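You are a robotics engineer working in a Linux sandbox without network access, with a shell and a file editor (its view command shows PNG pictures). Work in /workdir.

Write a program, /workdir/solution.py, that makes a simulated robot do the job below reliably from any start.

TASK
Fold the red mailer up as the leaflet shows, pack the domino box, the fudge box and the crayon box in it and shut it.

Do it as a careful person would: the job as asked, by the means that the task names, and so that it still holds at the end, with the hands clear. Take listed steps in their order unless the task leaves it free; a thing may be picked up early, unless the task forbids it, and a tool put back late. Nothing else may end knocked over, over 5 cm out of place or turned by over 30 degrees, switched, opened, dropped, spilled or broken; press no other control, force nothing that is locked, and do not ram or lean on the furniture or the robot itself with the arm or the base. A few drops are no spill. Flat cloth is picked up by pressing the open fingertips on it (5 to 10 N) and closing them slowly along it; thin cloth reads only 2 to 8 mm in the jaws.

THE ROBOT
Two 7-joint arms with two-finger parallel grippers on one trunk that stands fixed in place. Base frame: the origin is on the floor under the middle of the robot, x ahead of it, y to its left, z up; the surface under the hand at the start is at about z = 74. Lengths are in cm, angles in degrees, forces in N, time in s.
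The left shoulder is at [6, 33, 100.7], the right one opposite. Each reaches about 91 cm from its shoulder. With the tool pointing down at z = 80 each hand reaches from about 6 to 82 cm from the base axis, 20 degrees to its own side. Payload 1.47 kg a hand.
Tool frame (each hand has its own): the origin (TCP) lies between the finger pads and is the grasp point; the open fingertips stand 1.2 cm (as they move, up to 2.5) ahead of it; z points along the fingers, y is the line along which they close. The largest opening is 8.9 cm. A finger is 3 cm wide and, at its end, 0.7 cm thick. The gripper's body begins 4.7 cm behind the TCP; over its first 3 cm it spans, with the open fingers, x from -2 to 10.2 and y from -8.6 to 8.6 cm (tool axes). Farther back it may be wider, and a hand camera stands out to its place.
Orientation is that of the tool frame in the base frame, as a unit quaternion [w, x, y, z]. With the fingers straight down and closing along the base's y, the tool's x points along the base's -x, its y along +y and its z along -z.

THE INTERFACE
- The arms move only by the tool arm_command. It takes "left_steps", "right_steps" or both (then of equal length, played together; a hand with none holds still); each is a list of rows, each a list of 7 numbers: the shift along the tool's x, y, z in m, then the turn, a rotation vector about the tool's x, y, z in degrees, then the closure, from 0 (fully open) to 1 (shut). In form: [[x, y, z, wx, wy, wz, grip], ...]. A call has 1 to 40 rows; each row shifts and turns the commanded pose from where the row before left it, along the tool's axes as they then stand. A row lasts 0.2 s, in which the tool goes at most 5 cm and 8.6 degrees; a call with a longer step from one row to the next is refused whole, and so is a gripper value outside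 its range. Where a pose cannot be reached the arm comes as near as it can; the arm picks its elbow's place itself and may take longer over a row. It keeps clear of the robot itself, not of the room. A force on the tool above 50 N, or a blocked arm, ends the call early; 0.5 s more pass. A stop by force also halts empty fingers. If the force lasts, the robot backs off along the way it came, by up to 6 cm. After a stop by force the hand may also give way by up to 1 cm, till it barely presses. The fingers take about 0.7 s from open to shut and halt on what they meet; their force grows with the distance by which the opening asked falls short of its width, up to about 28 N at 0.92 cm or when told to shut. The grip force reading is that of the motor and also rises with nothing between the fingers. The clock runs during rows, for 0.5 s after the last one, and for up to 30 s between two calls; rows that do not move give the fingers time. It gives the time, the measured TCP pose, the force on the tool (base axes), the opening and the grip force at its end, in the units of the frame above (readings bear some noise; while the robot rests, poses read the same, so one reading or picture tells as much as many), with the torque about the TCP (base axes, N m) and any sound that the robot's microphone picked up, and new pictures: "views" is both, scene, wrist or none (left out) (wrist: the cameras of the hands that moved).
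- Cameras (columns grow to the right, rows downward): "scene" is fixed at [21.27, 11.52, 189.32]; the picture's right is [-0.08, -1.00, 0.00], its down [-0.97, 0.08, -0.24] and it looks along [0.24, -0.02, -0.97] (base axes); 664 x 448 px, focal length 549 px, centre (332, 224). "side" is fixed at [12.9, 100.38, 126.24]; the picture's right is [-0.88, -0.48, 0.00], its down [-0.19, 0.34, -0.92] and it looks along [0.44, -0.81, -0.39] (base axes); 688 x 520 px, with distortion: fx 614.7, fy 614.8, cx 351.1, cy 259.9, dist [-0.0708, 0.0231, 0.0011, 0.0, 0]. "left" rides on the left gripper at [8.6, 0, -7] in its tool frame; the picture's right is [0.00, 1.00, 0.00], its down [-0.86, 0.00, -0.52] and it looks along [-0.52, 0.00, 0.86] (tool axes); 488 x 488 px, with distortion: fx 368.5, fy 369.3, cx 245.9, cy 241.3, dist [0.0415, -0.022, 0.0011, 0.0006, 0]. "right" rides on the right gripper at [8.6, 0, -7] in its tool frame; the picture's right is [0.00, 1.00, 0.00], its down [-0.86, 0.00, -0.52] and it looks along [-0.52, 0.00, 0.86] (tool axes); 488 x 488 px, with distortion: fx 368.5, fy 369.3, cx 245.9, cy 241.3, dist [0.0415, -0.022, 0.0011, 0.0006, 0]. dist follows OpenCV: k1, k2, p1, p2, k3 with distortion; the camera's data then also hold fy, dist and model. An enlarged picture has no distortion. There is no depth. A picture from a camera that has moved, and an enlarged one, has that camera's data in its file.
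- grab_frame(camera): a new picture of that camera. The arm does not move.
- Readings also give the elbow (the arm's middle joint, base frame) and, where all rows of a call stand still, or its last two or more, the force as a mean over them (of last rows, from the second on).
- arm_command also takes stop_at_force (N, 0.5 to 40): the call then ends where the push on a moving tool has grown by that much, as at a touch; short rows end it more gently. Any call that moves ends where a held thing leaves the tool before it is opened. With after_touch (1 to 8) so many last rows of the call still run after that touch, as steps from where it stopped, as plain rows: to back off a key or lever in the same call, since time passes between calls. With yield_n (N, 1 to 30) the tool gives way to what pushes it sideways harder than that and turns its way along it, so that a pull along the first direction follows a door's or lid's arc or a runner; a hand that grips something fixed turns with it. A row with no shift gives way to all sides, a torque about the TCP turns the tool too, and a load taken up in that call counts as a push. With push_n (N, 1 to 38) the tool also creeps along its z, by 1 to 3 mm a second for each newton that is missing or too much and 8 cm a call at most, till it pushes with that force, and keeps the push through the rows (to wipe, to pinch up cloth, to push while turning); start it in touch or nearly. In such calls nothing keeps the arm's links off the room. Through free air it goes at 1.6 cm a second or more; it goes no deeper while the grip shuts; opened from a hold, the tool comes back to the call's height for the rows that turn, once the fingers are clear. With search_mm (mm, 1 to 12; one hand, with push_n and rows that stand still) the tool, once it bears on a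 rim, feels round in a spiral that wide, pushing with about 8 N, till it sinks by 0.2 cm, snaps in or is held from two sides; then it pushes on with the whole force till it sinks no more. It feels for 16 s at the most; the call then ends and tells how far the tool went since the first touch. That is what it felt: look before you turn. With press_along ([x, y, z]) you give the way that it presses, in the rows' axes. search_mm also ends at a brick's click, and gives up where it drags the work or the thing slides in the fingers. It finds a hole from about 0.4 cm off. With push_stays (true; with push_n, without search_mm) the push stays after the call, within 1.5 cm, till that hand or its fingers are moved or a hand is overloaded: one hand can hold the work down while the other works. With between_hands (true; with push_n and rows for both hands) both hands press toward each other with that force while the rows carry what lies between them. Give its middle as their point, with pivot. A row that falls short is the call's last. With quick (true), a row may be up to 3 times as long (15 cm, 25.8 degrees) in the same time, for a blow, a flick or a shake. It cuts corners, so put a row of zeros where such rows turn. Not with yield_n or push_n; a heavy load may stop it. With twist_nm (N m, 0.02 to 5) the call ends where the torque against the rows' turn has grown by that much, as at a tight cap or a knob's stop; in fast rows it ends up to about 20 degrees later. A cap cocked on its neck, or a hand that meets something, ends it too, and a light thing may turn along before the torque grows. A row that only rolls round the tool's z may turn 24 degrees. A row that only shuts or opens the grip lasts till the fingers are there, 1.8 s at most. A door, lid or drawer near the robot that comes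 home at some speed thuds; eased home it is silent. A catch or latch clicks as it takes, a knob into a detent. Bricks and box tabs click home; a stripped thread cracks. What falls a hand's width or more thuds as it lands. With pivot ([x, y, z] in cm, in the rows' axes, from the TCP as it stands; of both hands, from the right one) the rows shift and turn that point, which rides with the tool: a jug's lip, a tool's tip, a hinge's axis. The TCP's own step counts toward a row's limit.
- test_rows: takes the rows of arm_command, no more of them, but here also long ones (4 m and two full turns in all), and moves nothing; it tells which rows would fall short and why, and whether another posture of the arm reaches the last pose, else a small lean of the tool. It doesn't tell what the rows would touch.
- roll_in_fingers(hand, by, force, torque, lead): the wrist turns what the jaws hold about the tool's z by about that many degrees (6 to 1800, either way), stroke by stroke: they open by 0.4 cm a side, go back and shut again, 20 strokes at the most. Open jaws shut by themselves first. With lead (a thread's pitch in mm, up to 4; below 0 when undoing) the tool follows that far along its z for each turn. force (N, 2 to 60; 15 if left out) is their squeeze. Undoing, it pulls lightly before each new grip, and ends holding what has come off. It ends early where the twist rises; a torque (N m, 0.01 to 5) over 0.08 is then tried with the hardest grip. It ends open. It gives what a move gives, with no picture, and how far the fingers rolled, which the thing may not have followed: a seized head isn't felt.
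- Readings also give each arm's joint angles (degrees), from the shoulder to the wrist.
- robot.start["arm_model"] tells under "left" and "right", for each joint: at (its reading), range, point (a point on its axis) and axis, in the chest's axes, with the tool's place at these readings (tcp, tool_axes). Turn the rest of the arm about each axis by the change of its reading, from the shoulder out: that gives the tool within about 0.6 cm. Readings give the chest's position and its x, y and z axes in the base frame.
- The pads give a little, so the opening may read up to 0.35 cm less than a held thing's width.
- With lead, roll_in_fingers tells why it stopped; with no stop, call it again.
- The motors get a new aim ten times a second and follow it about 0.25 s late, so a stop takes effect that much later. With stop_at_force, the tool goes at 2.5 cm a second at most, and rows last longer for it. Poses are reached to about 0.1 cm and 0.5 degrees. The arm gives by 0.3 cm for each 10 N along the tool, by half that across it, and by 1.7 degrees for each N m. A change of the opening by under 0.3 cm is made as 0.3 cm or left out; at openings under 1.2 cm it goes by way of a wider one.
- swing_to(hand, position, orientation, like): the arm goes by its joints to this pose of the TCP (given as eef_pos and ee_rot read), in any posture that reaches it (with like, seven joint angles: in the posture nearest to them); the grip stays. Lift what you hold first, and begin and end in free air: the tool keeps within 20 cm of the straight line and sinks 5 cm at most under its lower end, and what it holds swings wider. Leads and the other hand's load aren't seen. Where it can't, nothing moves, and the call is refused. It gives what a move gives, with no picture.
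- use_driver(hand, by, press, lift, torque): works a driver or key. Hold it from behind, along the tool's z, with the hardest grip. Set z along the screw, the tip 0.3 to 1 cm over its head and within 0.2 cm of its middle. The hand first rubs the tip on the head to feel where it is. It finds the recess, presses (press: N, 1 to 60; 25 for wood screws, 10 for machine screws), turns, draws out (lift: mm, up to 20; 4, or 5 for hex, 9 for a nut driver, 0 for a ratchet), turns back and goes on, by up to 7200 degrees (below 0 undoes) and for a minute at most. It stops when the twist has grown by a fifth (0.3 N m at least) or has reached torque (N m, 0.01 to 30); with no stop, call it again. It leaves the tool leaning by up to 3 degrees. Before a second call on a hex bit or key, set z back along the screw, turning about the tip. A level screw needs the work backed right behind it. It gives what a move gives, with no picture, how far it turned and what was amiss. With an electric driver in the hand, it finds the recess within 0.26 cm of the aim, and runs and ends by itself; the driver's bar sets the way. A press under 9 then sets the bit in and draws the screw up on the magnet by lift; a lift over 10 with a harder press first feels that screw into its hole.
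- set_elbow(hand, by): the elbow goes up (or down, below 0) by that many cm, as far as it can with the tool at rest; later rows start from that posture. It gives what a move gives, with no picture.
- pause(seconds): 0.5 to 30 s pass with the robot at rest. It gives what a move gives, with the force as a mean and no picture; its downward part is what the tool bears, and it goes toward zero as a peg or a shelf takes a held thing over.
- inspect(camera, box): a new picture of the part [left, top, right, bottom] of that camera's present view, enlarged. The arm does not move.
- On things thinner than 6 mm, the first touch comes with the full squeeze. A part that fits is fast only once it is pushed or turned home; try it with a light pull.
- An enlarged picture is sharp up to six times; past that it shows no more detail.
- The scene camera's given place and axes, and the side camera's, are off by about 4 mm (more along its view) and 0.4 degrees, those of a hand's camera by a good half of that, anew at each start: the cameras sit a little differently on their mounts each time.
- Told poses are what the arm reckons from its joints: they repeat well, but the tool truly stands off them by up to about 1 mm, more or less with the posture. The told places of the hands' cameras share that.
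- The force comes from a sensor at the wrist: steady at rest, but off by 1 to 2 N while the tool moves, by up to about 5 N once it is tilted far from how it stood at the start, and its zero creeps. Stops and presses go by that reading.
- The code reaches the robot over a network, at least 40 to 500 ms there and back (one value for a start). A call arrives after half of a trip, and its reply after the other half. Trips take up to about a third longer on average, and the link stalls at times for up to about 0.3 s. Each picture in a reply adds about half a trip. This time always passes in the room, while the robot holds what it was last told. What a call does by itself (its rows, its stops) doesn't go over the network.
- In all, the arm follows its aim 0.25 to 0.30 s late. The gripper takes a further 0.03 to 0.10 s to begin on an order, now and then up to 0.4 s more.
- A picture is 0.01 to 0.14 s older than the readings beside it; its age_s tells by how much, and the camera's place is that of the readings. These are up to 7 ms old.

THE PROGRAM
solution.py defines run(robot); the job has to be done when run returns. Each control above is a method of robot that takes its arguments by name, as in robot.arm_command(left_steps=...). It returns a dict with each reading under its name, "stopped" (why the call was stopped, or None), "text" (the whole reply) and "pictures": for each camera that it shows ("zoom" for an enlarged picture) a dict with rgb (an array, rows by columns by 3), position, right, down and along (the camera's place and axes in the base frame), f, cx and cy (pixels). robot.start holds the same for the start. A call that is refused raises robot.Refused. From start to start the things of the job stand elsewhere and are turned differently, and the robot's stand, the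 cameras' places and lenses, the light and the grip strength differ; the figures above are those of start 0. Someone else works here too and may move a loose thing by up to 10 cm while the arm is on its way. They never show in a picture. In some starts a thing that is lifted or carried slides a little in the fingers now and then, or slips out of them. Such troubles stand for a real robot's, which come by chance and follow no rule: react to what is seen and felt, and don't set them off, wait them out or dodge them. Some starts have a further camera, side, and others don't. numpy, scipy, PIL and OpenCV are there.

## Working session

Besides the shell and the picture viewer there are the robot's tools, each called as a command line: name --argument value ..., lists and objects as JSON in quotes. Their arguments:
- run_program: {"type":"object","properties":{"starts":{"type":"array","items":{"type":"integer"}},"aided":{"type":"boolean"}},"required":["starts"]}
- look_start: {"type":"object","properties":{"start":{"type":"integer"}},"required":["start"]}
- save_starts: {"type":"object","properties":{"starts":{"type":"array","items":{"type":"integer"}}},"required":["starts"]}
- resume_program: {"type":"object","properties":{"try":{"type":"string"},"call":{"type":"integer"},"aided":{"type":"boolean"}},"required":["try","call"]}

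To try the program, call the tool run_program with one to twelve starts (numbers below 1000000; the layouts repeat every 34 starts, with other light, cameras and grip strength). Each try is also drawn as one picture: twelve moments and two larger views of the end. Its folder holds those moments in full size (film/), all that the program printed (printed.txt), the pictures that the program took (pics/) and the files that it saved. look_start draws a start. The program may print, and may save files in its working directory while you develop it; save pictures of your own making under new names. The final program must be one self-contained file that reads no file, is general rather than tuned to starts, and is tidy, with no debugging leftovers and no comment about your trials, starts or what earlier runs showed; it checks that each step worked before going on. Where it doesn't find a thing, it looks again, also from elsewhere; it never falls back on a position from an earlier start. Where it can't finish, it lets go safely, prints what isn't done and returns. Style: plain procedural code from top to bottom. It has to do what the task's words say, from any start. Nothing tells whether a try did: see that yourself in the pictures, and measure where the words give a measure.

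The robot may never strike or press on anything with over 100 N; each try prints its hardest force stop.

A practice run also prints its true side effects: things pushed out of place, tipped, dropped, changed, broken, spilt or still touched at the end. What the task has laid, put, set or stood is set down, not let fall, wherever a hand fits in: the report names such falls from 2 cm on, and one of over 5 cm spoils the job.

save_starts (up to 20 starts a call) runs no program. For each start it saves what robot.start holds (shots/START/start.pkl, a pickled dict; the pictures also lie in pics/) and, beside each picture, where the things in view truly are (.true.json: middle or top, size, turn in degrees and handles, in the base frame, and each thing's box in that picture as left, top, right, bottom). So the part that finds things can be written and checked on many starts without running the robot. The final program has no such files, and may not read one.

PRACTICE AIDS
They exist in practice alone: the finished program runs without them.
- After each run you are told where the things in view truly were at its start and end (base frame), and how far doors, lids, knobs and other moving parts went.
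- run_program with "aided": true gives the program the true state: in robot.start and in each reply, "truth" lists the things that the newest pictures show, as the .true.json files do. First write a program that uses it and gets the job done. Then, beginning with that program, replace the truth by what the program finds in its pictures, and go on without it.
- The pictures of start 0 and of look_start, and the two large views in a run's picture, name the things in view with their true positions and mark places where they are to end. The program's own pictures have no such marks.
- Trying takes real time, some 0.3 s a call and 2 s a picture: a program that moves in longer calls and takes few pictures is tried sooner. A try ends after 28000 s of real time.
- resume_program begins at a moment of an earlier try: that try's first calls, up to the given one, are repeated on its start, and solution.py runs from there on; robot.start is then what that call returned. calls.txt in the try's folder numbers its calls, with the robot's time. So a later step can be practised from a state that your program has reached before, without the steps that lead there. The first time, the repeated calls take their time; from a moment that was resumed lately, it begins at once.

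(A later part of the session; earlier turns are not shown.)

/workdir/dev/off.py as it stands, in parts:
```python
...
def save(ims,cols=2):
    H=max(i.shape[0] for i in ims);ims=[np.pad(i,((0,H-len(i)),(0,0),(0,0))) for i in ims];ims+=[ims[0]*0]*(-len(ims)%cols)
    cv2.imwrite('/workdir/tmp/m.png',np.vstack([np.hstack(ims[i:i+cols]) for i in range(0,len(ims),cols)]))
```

```bash
cd /workdir && cat src/1_*.py src/2_*.py
```

```text
"""Fold the red mailer, pack the domino, fudge and crayon boxes in it and shut it.

Lengths are in cm, angles in degrees. A "place" is (x, y, yaw) of a frame on the table. The
mailer's frame lies under the middle of its floor, x to its right side, y toward its lid.
A hand's "pose" is (x, y, z, lean, pitch, roll, gap) of the point between its fingertips in the
frame job.place, mirrored for the left hand, so that x always counts toward the hand's own side.
Lean tips the gripper's body toward +x and pitch toward +y. The hand's camera is on the +y side
at roll 0, on the -x side at 90 and on the -y side at 180.
"""
import itertools
import re
from contextlib import suppress
from functools import partial
from types import SimpleNamespace

import cv2
import numpy as np
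from scipy.optimize import least_squares
from scipy.spatial.transform import Rotation

LEFT, RIGHT = -1, 1
SIDE = {LEFT: "left", RIGHT: "right"}
POSE_FIELDS = ("x", "y", "z", "lean", "pitch", "roll", "gap")
TABLE_Z = 74.0
FULL_GAP = 8.88
FACING = -90.0  # yaw of the mailer with its front wall toward the robot
ROBOT_STAND_X = 18.0
BEST_WORK_PLACE = (47.0, 0.0)
OVERHANG = 3.0  # of the front wall beyond the table's edge, to get a finger under it
MOST_OVERHANG = 5.5  # a flap that is wholly off the table droops and catches on the edge
UPRIGHT_ELBOW = [-21, -14, -9, 123, -2, 70, -110]

# The table is mapped from above, MAP_SCALE pixels to the cm, rows along x, columns along y.
MAP_CORNER = np.array([5.0, -85.0])
MAP_SHAPE = (240, 350)
MAP_SCALE = 2
OUTLINE_MARGIN = 4  # pixels; it keeps an outline from being matched to an inner crease

BOXES = {"domino box": (11.5, 5.2, "green"),
         "fudge box": (10.5, 4.4, "blue"),
         "crayon box": (9.5, 5.0, "yellow")}
BOX_HEIGHT = 1.6

# The mailer, measured to the middle of the card.
CARD = 0.3
LOOSE, HELD = 35, 5  # how far a crease may stand off the angle that is expected
HALF_WIDTH, HALF_DEPTH = 8.32, 5.15
FRONT_HEIGHT, LID_HINGE_Z, LID_LENGTH, SIDE_LENGTH = 7.28, 7.47, 9.95, 15.3
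EAR = [(8, 5.45), (12.25, 5.45), (12.68, 5.87), (12.68, 10.65), (10.2, 12.1), (8.15, 12.2)]
WING = [(7.2, 12.67), (8.2, 12.8), (9.24, 13.1), (10.2, 13.6), (11.3, 14.4), (12.54, 15.65),
        (13.55, 16.95), (13.55, 19.5), (7.2, 21.77)]
TUCK = [(6.72, 22.42), (6.7, 26.9), (6.55, 27.7), (6.12, 28.38), (5.4, 28.9), (4.4, 29.1)]

job = SimpleNamespace()


# ---------------------------------------------------------------- geometry

def cos(angle):
    return np.cos(np.radians(angle))


def sin(angle):
    return np.sin(np.radians(angle))


def bearing(vector):
    return np.degrees(np.arctan2(vector[1], vector[0]))


def wrapped(angle, near=0.0):
    """The same angle, within half a turn of `near`."""
    return near + (angle - near + 180) % 360 - 180


def yaw_matrix(yaw):
    return np.array([[cos(yaw), -sin(yaw), 0], [sin(yaw), cos(yaw), 0], [0, 0, 1]])


def to_base(points, place):
    """Points of a frame on the table, with or without z, in the robot's base frame."""
    n = np.shape(points)[-1]
    return points @ yaw_matrix(place[2])[:n, :n].T + [place[0], place[1], TABLE_Z][:n]


def from_base(points, place):
    n = np.shape(points)[-1]
    return np.subtract(points, [place[0], place[1], TABLE_Z][:n]) @ yaw_matrix(place[2])[:n, :n]


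def rectangle(x0, x1, y0, y1):
    return np.array([(x0, y0), (x1, y0), (x1, y1), (x0, y1)], float)


def along_edges(polygon, step=2.0):
    corners = np.array(polygon, float)
    return np.vstack([np.linspace(a, b, int(np.linalg.norm(b - a) / step) + 1, endpoint=False)
                      for a, b in zip(corners, np.roll(corners, -1, axis=0))])


def prism(polygon, z0, z1):
    return np.array([(x, y, z) for z in (z0, z1) for x, y in polygon])


def mailer_panels():
    """name: (panel it hangs on, a point of the crease, the crease's axis, outline when flat)"""
    def symmetric(half):
        return half + [(-x, y) for x, y in reversed(half)]

    panels = {"floor": (None, (0, 0), (1, 0), symmetric([(8.32, -5.15), (8.32, 5.15)])),
              "front": ("floor", (0, -5.15), (-1, 0), symmetric([(8, -5.15), (8, -12.43)])),
              "back": ("floor", (0, 5.15), (1, 0), symmetric([(8, 5.15), (8, 12.47)])),
              "lid": ("back", (0, 12.47), (1, 0), symmetric([(7.2, 12.47), (7.2, 22.42)])),
              "tuck": ("lid", (0, 22.42), (1, 0), symmetric(TUCK))}
    for sign, side in SIDE.items():
        flaps = [("front ear", "front", [(x, -y) for x, y in EAR]),
                 ("back ear", "back", EAR),
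                 ("wing", "lid", WING),
                 ("outer", "floor", rectangle(8.32, 15.62, -5.3, 5.3)),
                 ("top", f"{side} outer", rectangle(15.62, 16.31, -4.9, 4.9)),
                 ("inner", f"{side} top",
                  [(16.31, -4.87), (23.33, -4.55), (23.33, 4.55), (16.31, 4.87)])]
        for name, parent, outline in flaps:
            panels[f"{side} {name}"] = (parent, (sign * outline[0][0], 0), (0, -sign),
                                        [(sign * x, y) for x, y in outline])
    return panels


PANELS = mailer_panels()
BLANK = [np.array(panel[3]) for panel in PANELS.values()]


def mailer_solids(place, folds):
    """The corners of every panel in the base frame, with the creases at the given angles."""
    frames = {None: (np.eye(3), np.array([0, 0, CARD / 2]))}
    solids = []
    for name, (parent, point, axis, outline) in PANELS.items():
        turn, shift = frames[parent]
        fold = cv2.Rodrigues(np.append(axis, 0) * np.radians(folds.get(name, 0)))[0]
        point = np.append(point, 0)
        turn, shift = frames[name] = turn @ fold, shift + turn @ (point - fold @ point)
        solids.append(to_base(prism(outline, -CARD / 2, CARD / 2) @ turn.T + shift, place))
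    return solids


def from_ridge(lid, slope, along, off=0.0):
    """The (y, z) of a point so far along a panel from the tuck flap's crease, and so far off it.

    The angles of the lid and of that panel count from upright toward the front.
    """
    ridge = HALF_DEPTH - LID_LENGTH * sin(lid), LID_HINGE_Z + LID_LENGTH * cos(lid)
    return ridge + yaw_matrix(slope)[:2, :2] @ (off, along)


def box_outline(name, margin=0.0):
    half_length, half_width = BOXES[name][0] / 2 + margin, BOXES[name][1] / 2 + margin
    return rectangle(-half_length, half_length, -half_width, half_width)


def require(condition, trouble):
    if not condition:
        raise RuntimeError(trouble)


# ---------------------------------------------------------------- moving the hands

def pose(x, y, z, lean=0, pitch=0, roll=90, gap=0):
    return np.array([x, y, z, lean, pitch, roll, gap], float)


def changed(old, **fields):
    return np.array([fields.get(name, value) for name, value in zip(POSE_FIELDS, old)], float)


def shifted(old, **fields):
    return old + [fields.get(name, 0) for name in POSE_FIELDS]


def mirrored(hand, own):
    return own * [hand, 1, 1, hand, 1, hand, 1]


def tool_axes(at):
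    tilt = Rotation.from_euler("XYZ", [-at[4], at[3], at[5]], degrees=True).as_matrix()
    return tilt[:, [1, 0, 2]] * [1, 1, -1]


def tool_angles(axes, roll_near):
    """Lean, pitch and roll of a tool with these axes."""
    x, y, z = Rotation.from_matrix(axes[:, [1, 0, 2]] * [1, 1, -1]).as_euler("XYZ", degrees=True)
    return y, -x, wrapped(z, roll_near)


def tip_length(gap):
    """How far the fingertips stand ahead of the TCP: they swing on an arc as they close."""
    return 5.5 * sin(98.55 - 48.7 * gap / FULL_GAP) - 2.99


def with_jaws(at, gap):
    """The pose that results when only the jaws move."""
    tips = at[:3] + tool_axes(at)[:, 2] * (tip_length(gap) - tip_length(at[6]))
    return pose(*tips, *at[3:6], gap)


def drawn_back(at, distance):
    """The pose with the fingers drawn back along their length."""
    return pose(*(at[:3] - distance * tool_axes(at)[:, 2]), *at[3:])


def tcp_of(hand, at, place):
    at = mirrored(hand, at)
    axes = yaw_matrix(place[2]) @ tool_axes(at)
    return to_base(at[:3], place) - axes[:, 2] * tip_length(at[6]), axes


def pose_of(hand, position, axes, gap):
    tips = from_base(position + axes[:, 2] * tip_length(gap), job.place)
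    angles = tool_angles(yaw_matrix(-job.place[2]) @ axes, job.roll[hand] - job.place[2])
    return mirrored(hand, pose(*tips, *angles, gap))


def reading(hand, name):
    return job.reply[f"{SIDE[hand]}_{name}"]


def measured_tcp(hand):
    return (np.array(reading(hand, "eef_pos"), float),
            Rotation.from_quat(np.roll(reading(hand, "ee_rot"), -1)).as_matrix())


def measured(hand):
    return pose_of(hand, *measured_tcp(hand), reading(hand, "finger_gap"))


def aimed(hand):
    return pose_of(hand, *job.aim[hand], job.gap[hand])


def shoulder(hand):
    return np.array([6.0, -33.0 * hand, 100.7])


def spare_reach(hand, at, place):
    """How much farther the arm could stretch with the hand at this pose."""
    position, axes = tcp_of(hand, at, place)
    arm = position - shoulder(hand)
    along = arm @ axes[:, 2]
    across = np.linalg.norm(arm - along * axes[:, 2])
    return 64.3 - np.hypot(along - 25.5, across - 7.6)


def row_to(hand, at, place):
    """The row of arm_command that takes the hand's aim to this pose."""
    (old_position, old_axes), (position, axes) = job.aim[hand], tcp_of(hand, at, place)
    job.aim[hand], job.gap[hand], job.roll[hand] = (position, axes), at[6], hand * at[5] + place[2]
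    turn = Rotation.from_matrix(old_axes.T @ axes).as_rotvec(degrees=True)
    closure = np.clip(1 - at[6] / FULL_GAP, 0, 1)
    return np.r_[(position - old_position) @ old_axes / 100, turn, closure].tolist()


def move_hands(hands, stations, step=3.0, touch=None):
    """Go through stations of (place, a pose for each hand) in rows of at most `step` cm.

    With `touch` (N) the move ends where it meets that force, and then returns True.
    """
    path = [np.concatenate([job.place] + [aimed(hand) for hand in hands])]
    for station in stations:
        goal = np.concatenate(station)
        frame, poses = (goal - path[-1])[:3], (goal - path[-1])[3:].reshape(-1, 7)
        way = (np.linalg.norm(poses[:, :3], axis=1).max() + np.linalg.norm(frame[:2])
               + 0.3 * abs(frame[2]))
        turn = np.abs(poses[:, 3:6]).sum(axis=1).max() + abs(frame[2])
        path.extend(np.linspace(path[-1], goal, int(max(way / step, turn / 8)) + 2)[1:])
    path = path[1:]
    options = {"stop_at_force": touch} if touch else {}
    restarts = 0
    while path:
        rows = {f"{SIDE[hand]}_steps": [row_to(hand, point[3 + 7 * i:10 + 7 * i], point[:3])
                                        for point in path[:40]] for i, hand in enumerate(hands)}
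        job.reply = job.robot.arm_command(**rows, **options)
        text = job.reply["text"]
        job.clicks += len(re.findall(r"heard:.*click", text))
        cut = re.search(r"(?:stopped in|out of reach.*?) rows? (\d+)", text)
        done = int(cut.group(1)) if cut else min(40, len(path))
        last = path[done - 1]
        job.place = last[:3]
        if cut or job.reply["stopped"]:
            for i, hand in enumerate(hands):
                job.aim[hand], job.roll[hand] = measured_tcp(hand), hand * last[8 + 7 * i] + last[2]
            if touch and "as much as was asked" in text:
                return True
            restarts += 1
            require("left the tool" in text and restarts < 4,
                    job.reply["stopped"] or "a pose is out of the arm's reach")
            done -= 1
        path = path[done:]
    return False


def move(hand, *poses, step=3.0, touch=None):
    return move_hands([hand], [(job.place, at) for at in poses], step, touch)


def nudge(hand, step=1.0, **fields):
    move(hand, shifted(aimed(hand), **fields), step=step)


def swing(hand, at, place, like):
    position, axes = tcp_of(hand, changed(at, gap=job.gap[hand]), place)
    job.reply = job.robot.swing_to(
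        hand=SIDE[hand], position=position.tolist(), like=list(like),
        orientation=np.roll(Rotation.from_matrix(axes).as_quat(), 1).tolist())
    job.aim[hand], job.roll[hand] = (position, axes), hand * at[5] + place[2]


def settle(hand):
    """Rows are relative, so in free air take out whatever error they have gathered."""
    error = np.abs(measured(hand) - aimed(hand))
    if error[:3].max() > 0.15 or error[3:6].max() > 0.6:
        swing(hand, aimed(hand), job.place, reading(hand, "joint angles"))


def travel(hand, *poses):
    """Move through free air."""
    move(hand, *poses)
    settle(hand)


def park(*hands):
    """Take free hands up and back beside the robot, out of the scene camera's way."""
    for hand in hands:
        for height in (18, 22, 26):
            if aimed(hand)[2] < height:
                move(hand, changed(aimed(hand), z=height))
            with suppress(job.robot.Refused):
                swing(hand, pose(58, 0, 26), (24, 0, FACING), UPRIGHT_ELBOW)
                break
        else:
            raise RuntimeError(f"the {SIDE[hand]} arm finds no way back")


def set_jaws(hand, gap):
    """Move the jaws alone and return the opening that they reach."""
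    move(hand, with_jaws(aimed(hand), gap))
    return reading(hand, "finger_gap")


def pinch(hand, part, bear_down=0.3):
    """Shut the jaws on a part of the mailer; bearing down steadies it on the table."""
    require(set_jaws(hand, 0) > 0.12, f"the fingers missed the {part}")
    nudge(hand, z=-bear_down)


def hold_down(hand, at, depth):
    """Press the card to the table with the closed fingertips."""
    z = CARD + np.abs(tool_axes(at)[2, :2]) @ (1.45, 0.55)
    travel(hand, changed(at, z=z + 3))
    move(hand, changed(at, z=z - depth), step=0.4)


def let_go(hand, gap=3.0):
    set_jaws(hand, gap)
    travel(hand, drawn_back(aimed(hand), 9))
```

```bash
cd /workdir && cat src/5_*.py src/6_*.py
```

```text
# ---------------------------------------------------------------- laying the blank ready

def plan_route(view):
    """The blank's way to the table's edge, turning where there is room, and where to fold it."""
    points = map_points()
    blocked = np.float32((view.clearance < 2.5)
                         | (points[..., 0] < max(ROBOT_STAND_X, view.edge - MOST_OVERHANG)))

    def nearest_free(shape, wish):
        cost = np.linalg.norm(points - wish, axis=-1) + 1e4 * mean_under(blocked, shape)
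        return points.reshape(-1, 2)[cost.argmin()]

    work_place = np.append(nearest_free(stencil(BLANK, FACING, 30), BEST_WORK_PLACE), FACING)
    start = np.append(job.mailer[:2], wrapped(job.mailer[2], FACING))
    middle = np.array([0.0, 5.0])
    yaws = np.linspace(start[2], FACING, int(abs(start[2] - FACING) / 4) + 2)
    swept = np.max([stencil([panel - middle for panel in BLANK], yaw, 26) for yaw in yaws], axis=0)
    centre = nearest_free(swept, np.clip(to_base(middle, start), (0, -10), (52, 10)))
    turn = [np.append(centre - to_base(middle, (0, 0, yaw)), yaw) for yaw in yaws]
    end = (view.edge + HALF_DEPTH + FRONT_HEIGHT - OVERHANG, work_place[1], FACING)
    route = np.vstack([np.linspace(start, turn[0], 8), turn, np.linspace(turn[-1], end, 8)])
    return route, work_place


def in_corner(end, gap, lean):
    """A finger that skims the table in the corner between a side flap and the ear at this end.

    Open jaws push best, with the outer finger's pad, while the inner one stays above the card.
    """
    x, z = (12.85 - gap / 2, (gap / 2 + 0.3) * sin(lean)) if gap else (13.4, -0.4 * sin(lean))
    return pose(x, 6.95 * end, 0.11 + z, lean, roll=0, gap=gap)


def plan_stroke(route):
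    """The part of the route that one hold can cover, and the two fingers' poses for it.

    The fingers stand in opposite corners. Those corners are alike after half a turn, which
    serves while the blank points away from the robot.
    """
    to_go = route[:, 2] - FACING
    if abs(to_go[0]) > 94:
        route = route[np.abs(to_go) > 84] - [0, 0, 180 * np.sign(to_go[0])]
    diagonal = -1 if route[:, 2].mean() > FACING else 1
    fingers = []
    for hand in SIDE:
        options = [in_corner(diagonal * hand, *jaws) for jaws in ((5, 5), (8.5, 3), (0, -20))]
        options = [at for at in options if all(
            spare_reach(hand, shifted(at, x=1.2, y=1.2 * diagonal * hand, z=6), place) > 1
            for place in route)]
        require(options, "the mailer is out of reach")
        fingers.append(options[0])
    return route, fingers


def slide_blank(route):
    """Push the blank along the route with two fingers. Tells whether they got to its end."""
    stroke, fingers = plan_stroke(route)
    trim = np.zeros(2)

    def cage(place, out=0.0, up=0.0):
        return (place, *(shifted(at, x=out, y=out * np.sign(at[1]), z=up + extra)
                         for at, extra in zip(fingers, trim.clip(-0.18, 0.18))))

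    def too_high_by():
        return np.array([measured(hand)[2] - at[2] for hand, at in zip(SIDE, fingers)])

    job.place = stroke[0]
    for hand, at in zip(SIDE, cage(job.place, 1.2, 6)[1:]):
        travel(hand, at)
    if not is_still_at(route[0]):
        return False
    move_hands(SIDE, [cage(job.place, 1.2, 0.7)], step=1.5)
    trim -= too_high_by() - 0.7
    move_hands(SIDE, [cage(job.place, 1.2)], step=0.1)
    if not is_still_at(route[0]):
        return False
    move_hands(SIDE, [cage(job.place)], step=0.4)
    for stretch in np.array_split(stroke, 5):
        trim -= 0.5 * too_high_by()
        move_hands(SIDE, [cage(place) for place in stretch], step=0.9)
    move_hands(SIDE, [cage(job.place, 0.6, 0.1), cage(job.place, 1.2, 6)], step=1.5)
    return len(stroke) == len(route)


def under_front(angle, depth=1.4):
    """Open jaws with the front wall's edge, raised to this angle, lying on the lower finger."""
    tilt = min(37, 90 - angle)
    y = -HALF_DEPTH - FRONT_HEIGHT * cos(angle) - CARD / 2 * sin(angle)
    z = CARD / 2 + FRONT_HEIGHT * sin(angle) - CARD / 2 * cos(angle)
    return pose(3.5, y + depth * sin(tilt) + 3 * cos(tilt),
                z - depth * cos(tilt) + 3 * sin(tilt), pitch=-tilt, gap=6)


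def lay_blank_ready():
    """Make room, then pin the flat blank at the table's edge with its front wall overhanging."""
    require(any(calibrate_scene_camera() for _ in range(3)), "the cameras disagree on the mailer")
    for _ in range(14):
        view = survey(list(BOXES))
        view.boxes.update(search_with_hands([name for name in BOXES if name not in view.boxes]))
        route, job.work_place = plan_route(view)
        swept = distance_from(sum(drawn(BLANK, place) for place in route)) < 2
        busy = np.float32(swept) + work_area(job.work_place)
        in_the_way = [name for name, place in view.boxes.items()
                      if (drawn([box_outline(name)], place) * busy).any()]
        if in_the_way:
            put_aside(in_the_way, view, busy)
        elif slide_blank(route):
            travel(LEFT, pose(12, 2, 6, lean=40, roll=0))
            travel(RIGHT, shifted(under_front(0), y=-1.6, z=6))
            hold_down(LEFT, pose(3, -1, 0, lean=40, roll=0), 0.7)
            if track_mailer() and np.all(np.abs(job.place - route[-1]) < (1, 2, 3.5)):
                return
    raise RuntimeError("the blank doesn't get to the table's edge")


# ---------------------------------------------------------------- folding
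# A crease springs back by half of its largest fold, so each one is folded well past its angle.

def follow_mailer(*creases):
    require(track_mailer(*creases) or track_mailer(*creases), "the mailer isn't as it should be")


def on_front(angle, gap=0, floor_tilt=0):
    """The jaws round the foot of the front wall; the floor may be tilted about its back edge."""
    y = HALF_DEPTH - 2 * HALF_DEPTH * cos(floor_tilt) - 2 * cos(angle)
    z = CARD / 2 + 2 * HALF_DEPTH * sin(floor_tilt) + 2 * sin(angle)
    return pose(3.5, y, z, pitch=angle - 90, gap=gap)


def raise_front():
    """Scoop the overhanging front wall up, grip it and take the blank to the work place."""
    move(RIGHT, shifted(under_front(0), y=-1.6, z=-0.2), shifted(under_front(0), z=-0.2), step=1)
    move(RIGHT, *map(under_front, range(5, 61, 5)), step=0.6)
    move(RIGHT, under_front(60, depth=5.2), on_front(60, gap=3), on_front(60), step=0.7)
    pinch(RIGHT, "front wall", bear_down=-0.15)
    nudge(LEFT, z=2.5)
    move_hands(SIDE, [(job.work_place, *map(aimed, SIDE))], step=1)
    job.folds["front"] = 60
    follow_mailer()


def behind_lid(angle, x=3.5):
    """The closed fingers against the back of the lid, which levers the back wall to this angle."""
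    off = 3.1 * max(0, cos(angle)) + 1.6 * sin(angle) + 0.5 * max(0, -cos(angle))
    return pose(x, HALF_DEPTH + 20 * cos(angle) + off * sin(angle),
                CARD / 2 + 20 * sin(angle) - off * cos(angle), lean=55, roll=0)


def raise_back():
    """Start the back crease by tilting the floor, overfold the front wall, then the back wall."""
    tilted = [on_front(60 + 0.7 * tilt, floor_tilt=tilt) for tilt in range(0, 66, 5)]
    hold_down(LEFT, pose(4, 7, 0, lean=45, pitch=10, roll=0), 0.5)
    move(RIGHT, *tilted, *tilted[:5:-1], step=0.8)
    move(LEFT, shifted(aimed(LEFT), z=2), pose(22, 10, 11, lean=45, pitch=10, roll=0))
    move(RIGHT, *tilted[5::-1], step=1)
    move(RIGHT, *map(on_front, [*range(65, 136, 5), 135, 135, *range(130, 84, -5)]))
    job.folds.update(front=85, back=22)
    job.springy = {"back": LOOSE}
    follow_mailer()
    require(job.folds["back"] > 13, "the back wall stays flat")

    hold_down(LEFT, pose(15, 0, 0, lean=40, roll=0), 0.7)
    move(RIGHT, on_front(80))
    let_go(RIGHT, 2.5)
    travel(RIGHT, pose(16, 0, 16, lean=30, roll=45), shifted(behind_lid(14, x=16), y=1, z=8))
    move(RIGHT, behind_lid(14, x=10), behind_lid(14), step=2)
    move(RIGHT, *map(behind_lid, range(16, 143, 2)), step=1.5)
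    move(RIGHT, *map(behind_lid, range(140, 47, -4)), step=1.5)
    travel(RIGHT, behind_lid(48, x=18), pose(20, 0, 18, lean=45, gap=6))
    job.folds.update(front=65, back=60)
    follow_mailer("front")
    require(job.folds["back"] > 45, "the back wall doesn't stay up")


def fold_ears(hand):
    """Push the front and the back ear of one side round, nearly flat against their walls."""
    front = [pose(x, y, 4, lean=30) for x, y in (
        (12.8, -7.8), (12.8, -6), (12.2, -4.2), (10.8, -2.3), (9, -1.4), (7.2, -1.8), (5.8, -2.9),
        (5.5, -3.7))]
    travel(hand, pose(18, -8, 12, lean=30), front[0])
    move(hand, *front, step=0.7)
    move(hand, *front[:3:-1], pose(12, -2, 4, lean=30), step=0.5)

    # The back ear is pushed at its foot, or it would drag the back wall past upright.
    back = [pose(x, y, z, 65, pitch) for x, y, z, pitch in (
        (12.2, 8.4, 2.2, 12), (12.1, 6, 2.2, 12), (11.5, 4.2, 2.2, 12), (10.1, 2.3, 2.4, 4),
        (8.3, 1.6, 3, 0), (6.5, 1.8, 3, 0), (4.8, 3, 2.3, 0), (4.2, 4.1, 2, 0))]
    travel(hand, pose(18, 0, 6, lean=65), pose(17, 8.4, 4, lean=65))
    move(hand, *back, step=0.7)
    move(hand, pose(5, 2.9, 2.5, lean=65), back[5], back[4], pose(13, 2, 4, lean=65), step=0.5)
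    move(hand, pose(20, 0, 10, lean=55))
    job.folds.update({f"{SIDE[hand]} front ear": 88, f"{SIDE[hand]} back ear": 87})


def right_hand_takes_front_wall():
    hold = pose(2.2, -5.32, 5, lean=45, pitch=-2, gap=1.5)
    move(RIGHT, pose(7, -6.5, 11, lean=45, gap=6), changed(hold, y=-6.5, gap=6))
    move(RIGHT, hold, step=0.3)
    pinch(RIGHT, "front wall")
    job.folds["front"] = 88


def left_hand_takes_front_wall(lean):
    hold = pose(2.9, -5.25, 4.1, lean, roll=-90, gap=4)
    travel(LEFT, pose(16, -8, 16, gap=4), changed(hold, x=16, y=-8, z=16),
           shifted(drawn_back(hold, 9), y=-1.8), drawn_back(hold, 5.4))
    move(LEFT, hold, step=1.5)
    pinch(LEFT, "front wall")


def fold_all_ears():
    """One hand always holds the front wall, or the lid's weight would tip the mailer back."""
    right_hand_takes_front_wall()
    nudge(LEFT, step=3, z=8)
    follow_mailer()
    fold_ears(LEFT)
    follow_mailer()
    left_hand_takes_front_wall(lean=25)
    let_go(RIGHT)
    travel(RIGHT, pose(22, -2, 17, lean=45))
    follow_mailer()
    fold_ears(RIGHT)


def grip_left_ears():
    """Hold both walls upright by their left ears.

    The palm keeps the front wall up while the right hand pushes the back ear between the jaws.
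    """
    for gap in (3, 4.5, 6):
        astride = with_jaws(pose(8, 0.6, 3.2, pitch=-32, roll=180, gap=3), gap)
        travel(RIGHT, pose(20, -3, 18, lean=45, gap=6))
        follow_mailer()
        right_hand_takes_front_wall()
        let_go(LEFT, 1.8)
        move(LEFT, changed(aimed(LEFT), x=20, y=-6, z=17))
        follow_mailer()
        travel(LEFT, pose(16, -3, 16, 0, -15, 180, gap), drawn_back(astride, 11),
               drawn_back(astride, 7))
        move(LEFT, astride, step=1)
        require(move(LEFT, shifted(astride, z=-1.9), step=0.15, touch=5),
                "the palm doesn't come to rest on the front wall")
        nudge(LEFT, z=-0.3)
        let_go(RIGHT)
        travel(RIGHT, pose(20, 0, 18, lean=45), behind_lid(40, x=18), behind_lid(40))
        move(RIGHT, *map(behind_lid, range(44, 89, 2)))
        pinch(LEFT, "left ears", bear_down=0.1)
        move(RIGHT, behind_lid(80), behind_lid(80, x=18))
        travel(RIGHT, pose(22, 0, 16, lean=45))
        job.folds["back"] = 88
        follow_mailer()
        if job.folds["back"] > 73:
            job.folds["back"], job.springy = 89, {"back": HELD}
            return
    raise RuntimeError("the back wall doesn't stay upright")


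def start_side_crease(hand):
    """Pin a side flap while the other hand tips the mailer over it, so that it stays raised."""
    holder = -hand
    rest = aimed(holder)
    crease = np.array([-HALF_WIDTH, 0, CARD / 2])
    arc = []
    for angle in range(0, 46, 5):
        turn = Rotation.from_euler("y", -angle, degrees=True).as_matrix()
        arc.append(pose(*(crease + turn @ (rest[:3] + (0, 0, 0.3) - crease)),
                        *tool_angles(turn @ tool_axes(rest), rest[5]), rest[6]))
    hold_down(hand, pose(13.5, -2.2, 0, lean=60), 0.3)
    move(holder, *arc, *arc[:4:-1], step=1.5)
    move(hand, shifted(aimed(hand), z=1.5), pose(28, -2.2, 8, lean=60))
    move(holder, *arc[4::-1], rest)
    job.folds[f"{SIDE[hand]} outer"] = 17


def close_side(hand):
    """Raise a side flap, roll it over the ears and push its tab home in the floor."""
    def steep(x, z, gap, y=0.3, roll=180):
        return pose(x, y, z, pitch=-14, roll=roll, gap=gap)

    def beside_flap(angle):
        roll, gap = np.interp(angle, (30, 75), (150, 180)), np.interp(angle, (30, 75), (0, 4.5))
        half = 1.5 * sin(roll) - (gap / 2 + 1.35) * cos(roll)
        z = max(2.2, 15 * sin(angle) - 2.35)
        return steep(HALF_WIDTH + 15 * cos(angle) + half, z, gap, roll=roll)

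    def inner_finger_at(x, z, gap):
        return steep(x + 0.6 + gap / 2, z, gap)

    def astride(z, gap):
        return steep(min(8, 8.9 - gap / 2), z, gap, y=0.8)

    travel(hand, changed(beside_flap(0), x=27, z=10), changed(beside_flap(0), x=27))
    move(hand, *map(beside_flap, range(15, 91, 5)))
    move(hand, *(inner_finger_at(HALF_WIDTH - 4.8 * sin(angle) + 0.15 * cos(angle),
                                 7.8 + 4.8 * cos(angle) + 0.15 * sin(angle), 4.5 + angle / 90)
                 for angle in range(10, 91, 10)))
    move(hand, inner_finger_at(3.6, 6, 5.2), inner_finger_at(4, 4.2, 4.5), astride(2.6, 3.8),
         step=0.5)
    clicks = job.clicks
    for _ in range(3):
        move(hand, astride(1.7, 3.8), step=0.5)
        move(hand, astride(0.5, 3.8), step=0.15)  # the palm creases the wall's top
        move(hand, astride(2.7, 3.8), astride(2.7, 2.6), step=0.4)
        for _ in range(5):
            if set_jaws(hand, 0) < 1.15:
                break
            set_jaws(hand, 2.6)
        move(hand, astride(2.7, 1.3))
        if job.clicks == clicks:
            move(hand, astride(3.7, 1.3))
            move(hand, astride(3.7, 0.5))
            move(hand, astride(1.7, 0.5), step=0.15, touch=25)
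            move(hand, astride(measured(hand)[2], 0.5))
        set_jaws(hand, 3)
        if job.clicks > clicks:
            break
    let_go(hand)
    move(hand, steep(7.65, 10, 0, y=0), steep(7.65, 8.5, 0, y=0))
    move(hand, steep(7.65, 7.25, 0, y=0), step=0.15)
    move(hand, steep(7.65, 10, 0, y=0))
    require(job.clicks > clicks, f"the {SIDE[hand]} wall's tab doesn't click home")
    job.folds.update({f"{SIDE[hand]} {panel}": 90 for panel in ("outer", "top", "inner")})


def close_right_side():
    start_side_crease(RIGHT)
    grip_left_ears()
    close_side(RIGHT)


def close_left_side():
    hold = pose(8, 0.3, 3.6, pitch=-14, roll=180, gap=4)
    move(RIGHT, changed(hold, z=10))
    move(RIGHT, hold, step=1.5)
    pinch(RIGHT, "right wall")
    let_go(LEFT)
    travel(LEFT, pose(18, -2, 16, 0, -14, 180), pose(22, -2.2, 12, lean=60))
    start_side_crease(LEFT)
    travel(LEFT, pose(36, -2, 16, lean=15, pitch=-14, roll=120))
    track_mailer()
    close_side(LEFT)


def fold_wing(hand):
    """Turn a wing in with one finger, then squeeze it flat against the upright lid."""
    def finger_at(x, y, gap):
        return pose(x, y + gap / 2, 11.2, lean=65, gap=gap)

    turn = [finger_at(7.75 + 4.6 * cos(angle), HALF_DEPTH - 4.6 * sin(angle) + 0.75 * cos(angle), 5)
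            for angle in range(0, 91, 15)]
    squeeze = [finger_at(7.75 + 4.6 * cos(angle), HALF_DEPTH - 4.6 * sin(angle),
                         0.9 + 4.6 * sin(angle)) for angle in range(100, 161, 15)]
    travel(hand, pose(20, -2, 14, *aimed(hand)[3:]), pose(22, 0, 14, lean=45, gap=5))
    track_mailer()
    travel(hand, finger_at(18, 8, 5), finger_at(12.3, 8, 5))
    move(hand, *turn, *squeeze, step=0.6)
    move(hand, changed(squeeze[-1], y=5, gap=0), step=0.2)
    require(set_jaws(hand, 0) > 0.5, f"the fingers missed the {SIDE[hand]} wing")
    move(hand, *squeeze[::-1], turn[-1], step=0.4)
    move(hand, changed(turn[-1], x=18))
    job.folds[f"{SIDE[hand]} wing"] = 90


def fold_wings():
    fold_wing(LEFT)
    let_go(RIGHT)
    travel(RIGHT, changed(aimed(RIGHT), x=20, z=14))
    follow_mailer()
    left_hand_takes_front_wall(lean=0)
    fold_wing(RIGHT)


def crease_tuck():
    """Grip the tuck flap and bend the lid back under it, which also opens the way for packing."""
    def on_tuck(share, along=3.4, gap=0):
        return pose(3, *from_ridge(-85 * share, 20 * share, along), 25, -20 * share, 90, gap)

    travel(RIGHT, pose(16, 5, 28, lean=25, gap=5), on_tuck(0, along=10, gap=5))
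    move(RIGHT, on_tuck(0, gap=5), step=1.5)
    pinch(RIGHT, "tuck flap", bear_down=-0.2)
    move(RIGHT, *map(on_tuck, np.linspace(0, 1, 18)), step=1)
    move(RIGHT, *map(on_tuck, np.linspace(1, 0.6, 8)), step=1)
    let_go(RIGHT, 4)
    travel(RIGHT, pose(26, 5, 28, gap=4))
    let_go(LEFT)
    travel(LEFT, pose(24, -6, 18, roll=-90, gap=3))
    job.folds.update(front=89.5, back=89.5, lid=-41, tuck=51)
    job.springy = {}
    park(LEFT, RIGHT)
    follow_mailer()
    seen = fit_mailer(scene_picture(job.place, 25), job.place, "lid")
    require(seen and seen.folds["lid"] < -20, "the lid doesn't stay back")
    job.mailer = job.place
```

```bash
cd /workdir && cat src/7_*.py; cat dev/suffix.py dev/build.sh; for s in 1021 1024; do echo == $s; cat runs/074_start$s/printed.txt; done
```

```text
# ---------------------------------------------------------------- packing and shutting

def lower_into_mailer(grasp, layer):
    """Set a held box down on what the mailer holds already. Tells whether it got there."""
    hand = grasp.hand
    above = pose(0, -0.1, 9.2, gap=job.gap[hand])
    way_in = [changed(above, x=26, y=-6, z=3), changed(above, x=19, y=-4, z=3),
              changed(above, x=16.5, y=-4), changed(above, y=-4), above]
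    rest = grasp.grip[2] + CARD + layer * BOX_HEIGHT
    nudge(hand, z=2.5)
    job.place = job.mailer
    move(hand, way_in[0], step=2)
    if holds(grasp) and track_mailer():
        move(hand, *way_in[1:], changed(above, z=rest + 3), step=2.5)
        if holds(grasp):
            move(hand, changed(above, z=rest - 0.6), step=0.3, touch=5)
        if holds(grasp) and measured(hand)[2] < rest + 2.6:
            set_jaws(hand, BOXES[grasp.name][1] + 0.5)
            way_out = changed(aimed(hand), z=12)
            move(hand, way_out, changed(way_out, y=-5), changed(way_out, x=24, y=-5), step=2)
            return is_still_at(job.place, within=2)
        move(hand, *way_in[::-1], step=2)
    set_down(grasp, grasp.place)
    return False


def seen_inside(name):
    """Whether the box's colour shows in the mailer's opening, as when it has slipped in."""
    job.place = job.mailer
    travel(RIGHT, pose(20, -8, 24, roll=180), pose(0, -2, 24, pitch=15, roll=180))
    picture = hand_picture(RIGHT)
    park(RIGHT)
    colour = from_above(picture, colour_masks(picture), 3)[BOXES[name][2]]
    return colour[drawn([rectangle(-7, 7, -5, 5)], job.mailer) > 0].mean() > 0.08


def pack_box(name):
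    """Put one box in the mailer. One that can't be taken from straight above is moved first."""
    layer = list(BOXES).index(name)
    for _ in range(7):
        view = survey(list(BOXES)[layer:])
        if name not in view.boxes:
            if seen_inside(name):
                return
            view.boxes.update(search_with_hands([name]))
            require(name in view.boxes, f"the {name} can't be found")
        grasp = plan_grasp(name, view.boxes)
        if grasp and grasp.upright:
            grasp = pick_up(grasp, view.boxes)
            if grasp and lower_into_mailer(grasp, layer):
                return
        else:
            put_aside([name] if grasp else list(view.boxes), view, work_area(job.mailer))
    raise RuntimeError(f"the {name} doesn't go in")


def over_ridge(lid, tuck):
    """One fingertip on the tuck flap and the other on the lid, for these angles of the two."""
    flap = lid + tuck
    on_flap = from_ridge(lid, flap, 4, CARD / 2) + (np.interp(flap, (75, 105), (0.6, 0)), 0)
    on_lid = from_ridge(lid, lid, -4.7, CARD / 2)
    span = on_lid - on_flap if lid >= 40 else np.array([5, np.interp(lid, (0, 25), (1.3, 0))])
    return pose(1, *(on_flap + span / 2 + (0, 0.3)), 15, -bearing(span), 90, np.linalg.norm(span))


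def brace_mailer():
    """Push the left wall a little, to be sure where it is, then bear down on its narrow top."""
    beside = pose(8.66, 0.3, 5.5, lean=70, roll=0)
    above = changed(beside, x=7.9, y=-1, z=10)
    survey([])
    job.place = job.mailer
    travel(LEFT, changed(above, x=20, y=-3, z=14), shifted(beside, x=2))
    require(is_still_at(job.place, within=1), "the mailer has been moved")
    job.place = np.append(to_base(np.array([0.6, 0]), job.place), job.place[2])
    move(LEFT, beside, step=0.3)
    move(LEFT, shifted(beside, x=0.6), changed(above, x=9.3), above, step=1.5)
    move(LEFT, changed(above, z=7.4), step=0.2)
    require(measured(LEFT)[2] > 7.65, "the finger missed the left wall's top")


def looks_shut():
    """Whether, seen from its side, no card stands out of the shut mailer's outline."""
    job.folds.update(lid=90, tuck=90)
    travel(RIGHT, changed(aimed(RIGHT), x=12), pose(16, 0, 12, lean=65, gap=FULL_GAP))
    picture = hand_picture(RIGHT)
    seen = fit_mailer(picture, job.place)
    if not seen:
        return False
    patches = cv2.connectedComponents(np.uint8(colour_masks(picture)["red"]))[1]
    card = np.argwhere(patches == np.bincount(patches[patches > 0]).argmax())[:, ::-1]
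    beyond = outside_by(picture, card, mailer_solids(seen.place, seen.folds))
    return np.mean(beyond * pixel_size_at(picture, seen.place) > 1) < 0.01


def shut_lid():
    """Swing the lid over, steer its tuck flap in behind the front wall and press the lid down."""
    def pressing(lid):
        return pose(0, HALF_DEPTH - 6 * sin(lid) - 2.85, LID_HINGE_Z + 6 * cos(lid) - 0.63,
                    pitch=-15, gap=6)

    lids, tucks = (-50, -20, 0, 25, 37, 46, 60), (52, 60, 72, 100, 124, 123, 117)
    path = [over_ridge(lid, np.interp(lid, lids, tucks)) for lid in range(-54, 61, 3)]
    travel(RIGHT, changed(path[0], x=22, z=24), changed(path[0], x=16), path[0])
    move(RIGHT, *path, step=0.6)
    move(RIGHT, *map(pressing, (66, 75, 85, 90, 92)), step=0.3)
    nudge(RIGHT, step=0.5, z=11)
    nudge(LEFT, z=5)
    park(LEFT)
    require(looks_shut(), "the lid has sprung open again")


# What is done, by which function, and how often it may be tried.
STEPS = [("laying the blank ready", lay_blank_ready, 3),
         ("raising the front wall", raise_front, 1),
         ("raising the back wall", raise_back, 1),
         ("folding the ears in", fold_all_ears, 1),
         ("closing the right wall", close_right_side, 1),
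         ("closing the left wall", close_left_side, 1),
         ("folding the lid's wings", fold_wings, 1),
         ("folding the tuck flap", crease_tuck, 1),
         *((f"packing the {name}", partial(pack_box, name), 2) for name in BOXES),
         ("steadying the mailer", brace_mailer, 3),
         ("shutting the lid", shut_lid, 1)]


def begin(robot):
    job.robot, job.reply = robot, robot.start
    job.place = np.array([*BEST_WORK_PLACE, FACING])
    job.aim = {hand: measured_tcp(hand) for hand in SIDE}
    job.gap = {hand: reading(hand, "finger_gap") for hand in SIDE}
    job.roll = {hand: 180 * hand + FACING for hand in SIDE}
    job.folds, job.springy = {}, {}
    job.clicks = 0


def withdraw():
    """Let go of whatever is held and take the hands clear."""
    def release(hand):
        if aimed(hand)[2] < 25:
            let_go(hand, min(FULL_GAP, reading(hand, "finger_gap") + 1.5))

    for hand in sorted(SIDE, key=lambda hand: -aimed(hand)[0]):
        for action in (release, park):
            try:
                action(hand)
            except (RuntimeError, job.robot.Refused) as trouble:
                print(f"The {SIDE[hand]} hand is hindered: {trouble}")


def attempt(name, step):
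    try:
        step()
    except (RuntimeError, job.robot.Refused) as trouble:
        print(f"Trouble while {name}: {trouble}.")
        withdraw()
        return False
    return True


def run(robot):
    begin(robot)
    for number, (name, step, tries) in enumerate(STEPS):
        if not any(attempt(name, step) for _ in range(tries)):
            print("Not done:", ", ".join(left[0] for left in STEPS[number:]))
            return
    withdraw()
    print("The mailer is folded, packed and shut.")


# ======== DEV
import pickle as _pk, base64 as _b64, sys as _sys, traceback as _tb
np.set_printoptions(precision=1,suppress=True,linewidth=200)
_D={'n':0,'T':{},'A':{}}
_AB={'front wall':'F','back wall':'B','lid':'L','tuck flap':'T','right front ear':'rfe','left front ear':'lfe','right back ear':'rbe','left back ear':'lbe','right outer wall':'rO','right wall top':'rT','right inner wall':'rI','left outer wall':'lO','left wall top':'lT','left inner wall':'lI','right lid wing':'rW','left lid wing':'lW'}
_LOG=open('log.txt','w',buffering=1)
def _log(*a): print(_D['n'],*a,file=_LOG)
def _where():
    return '>'.join('%s:%d'%(f.name[:12],f.lineno) for f in [f for f in _tb.extract_stack() if 'solution' in f.filename and f.name[0] not in '_<' and f.name not in('run','move','move_hands','travel','nudge','swing','follow_mailer','set_jaws','settle','track_mailer','scene_picture')][-2:])
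def _true_place():
    T=_D['T'];m=T.get('red mailer')
    if not m: return None
    yaw=m['yaw'];a,b=T.get('red mailer right outer wall'),T.get('red mailer left outer wall')
    if a and b: yaw=bearing(np.subtract(a['pivot'],b['pivot']))
    return np.array([*m['centre'][:2],yaw])
def _state():
    T=_D['T'];s='';p=_true_place()
    if p is not None:
        d=from_base(p[:2],job.place);y=wrapped(2*(p[2]-job.place[2]))/2;t=T['red mailer']['tilt']
        if (np.abs(d).max()>.15 or abs(y)>.9 or t) and np.abs(d).max()<12: s='M%s %.0f t%s '%(d,y,t)
    A={a:T['red mailer '+n]['now'] for n,a in _AB.items() if 'red mailer '+n in T}
    ch={k:v for k,v in A.items() if abs(v-_D['A'].get(k,0))>1.4};_D['A'].update(ch)
    return s+' '.join('%s%.0f'%kv for kv in ch.items())
class _Robot:
    def __init__(s,r): s._r=r;s.start=r.start;s.Refused=r.Refused
    def __getattr__(s,name):
        def _f(**kw):
            try: r=getattr(s._r,name)(**kw)
            except s.Refused as e: _log('REFUSED',name,_where(),e);raise
            _D['n']+=1
            if r.get('truth'): _D['T']={t['name']:t for t in r['truth']}
            if name in('arm_command','swing_to'):
                job.reply=r;hs=[h for h in SIDE if SIDE[h]+'_steps' in kw or kw.get('hand')==SIDE[h]]
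                _D['last']=(hs,name,[l[:150] for l in r['text'].split('\n') if (not l.startswith(('left','right','t:','chest','stops so')) or 'reach' in l)])
            return r
        return _f
def _line():
    hs,name,extra=_D['last']
    _log(_where(),'SW'*(name=='swing_to'),*['|%s%s g%.1f F%s%s'%(SIDE[h][0],measured(h)[:3] if measured(h)[2]>.45 else measured(h)[:3].round(2).tolist(),measured(h)[6],np.round(np.array(reading(h,'wrist_force'))@yaw_matrix(job.place[2])*[h,1,1]).astype(int),
        ' J%s'%np.round(reading(h,'joint angles')).astype(int) if np.abs(reading(h,'joint angles')).max()>165 else '') for h in hs],_state(),*extra)
def _wrap(name,after):
    f=globals()[name]
    def _g(*a,**k):
        r=None
        try: r=f(*a,**k);return r
        finally: after(r,*a,**k)
    globals()[name]=_g
_wrap('move_hands',lambda r,*a,**k:_line());_wrap('swing',lambda r,*a,**k:_line())
def _fo(r,picture,pixels,solids_at,guess,leeway):
    if r is None: return
    p=_true_place();e=''
    if p is not None and np.linalg.norm(p[:2]-r[0][:2])<6: e='err%s %.1f'%(from_base(r[0][:2],p).round(2).tolist(),wrapped(r[0][2]-p[2]))
    _log('  fit',r[0],'len%.0f sh%.2f'%r[1:],e)
_wrap('fit_outline',_fo)
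def _fb(r,picture,names):
    if names and r is not None: _log('  boxes',*['%s%s%s'%(n[0],p,'err%s'%np.r_[p[:2]-_D['T'][n]['centre'][:2],wrapped(2*(p[2]-_D['T'][n]['yaw']))/2] if n in _D['T'] else '') for n,p in r.items()],'MISSING'*(len(r)<len(names)))
_wrap('find_boxes',_fb)
_wrap('plan_route',lambda r,view:r and _log('  route edge %.1f'%view.edge,r[0][[0,8,-9,-1]].tolist().__class__ and r[0][[0,8,-9,-1]].ravel(),'work',r[1]))
def _req(r,c,t):
    if not c: _log('FAIL',t)
_wrap('require',_req)
def _stage(i,f):
    def _g():
        if i>=_UNTIL: _sys.exit(0)
        _log('=====',getattr(f,'__name__','pack'));f()
        d={k:v for k,v in vars(job).items() if k not in('robot','reply')}
        d['scene']=dict(d['scene'],rgb=np.zeros(d['scene']['rgb'].shape[:2]+(0,)))
        _pk.dump((d,_D['n'],_D['A']),open('ck_%d.pkl'%(i+1),'wb'));_log('CK',i+1,'t',job.reply.get('t'))
    return _g
_begin=begin
def begin(robot):
    _begin(_Robot(robot))
    if _CK: d,_D['n'],_D['A']=_pk.loads(_b64.b64decode(_CK));vars(job).update(d)
    STEPS[:]=[(n,_stage(i,f),k) for i,(n,f,k) in enumerate(STEPS)][_FROM:]
#!/bin/bash
# build.sh final | build.sh [UNTIL] [RUN CKNUM]
cd /workdir
cat src/[1-9]_*.py > solution.py
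if [ "$1" != final ]; then
cat dev/suffix.py >> solution.py
echo "_UNTIL=${1:-99}" >> solution.py
if [ -n "$2" ]; then echo "_FROM=$3;_CK='$(base64 -w0 runs/$2*/ck_$3.pkl)'" >> solution.py; grep " CK $3 " runs/$2*/log.txt; else echo "_FROM=0;_CK=None" >> solution.py; fi
fi
python3 -m py_compile solution.py
== 1021
Trouble while laying the blank ready: a pose is out of the arm's reach.
The mailer is folded, packed and shut.
== 1024
Trouble while laying the blank ready: a pose is out of the arm's reach.
The right hand is hindered: a pose is out of the arm's reach
The mailer is folded, packed and shut.
```

```bash
cd /workdir && python3 - <<'E'
from PIL import Image
import glob
im=Image.open('runs/074_start1021/film.png'); print(im.size)
print(sorted(glob.glob('runs/074_start1021/pics/*.png'))[-5:])
E
```

```text
(1280, 1000)
['runs/074_start1021/pics/415_zoom.png', 'runs/074_start1021/pics/416_zoom.png', 'runs/074_start1021/pics/417_zoom.png', 'runs/074_start1021/pics/419_zoom.png', 'runs/074_start1021/pics/433_right.png']
```

```bash
cd /workdir && cat > dev/endpics.py <<'E'
import sys,glob
from PIL import Image,ImageDraw
run=sys.argv[1]
ds=sorted(glob.glob('runs/%s_start*'%run))
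W=320
M=Image.new('RGB',(W*4,W*((len(ds)+3)//4)))
for i,d in enumerate(ds):
    p=sorted(glob.glob(d+'/pics/*_right.png'))[-1]
    im=Image.open(p).convert('RGB').resize((W,W))
    ImageDraw.Draw(im).text((4,4),d[-9:]+' '+p.split('/')[-1],fill=(255,255,0))
    M.paste(im,(W*(i%4),W*(i//4)))
M.save('tmp/end_%s.png'%run)
E
python3 dev/endpics.py 074
```

```text
(no output)
```

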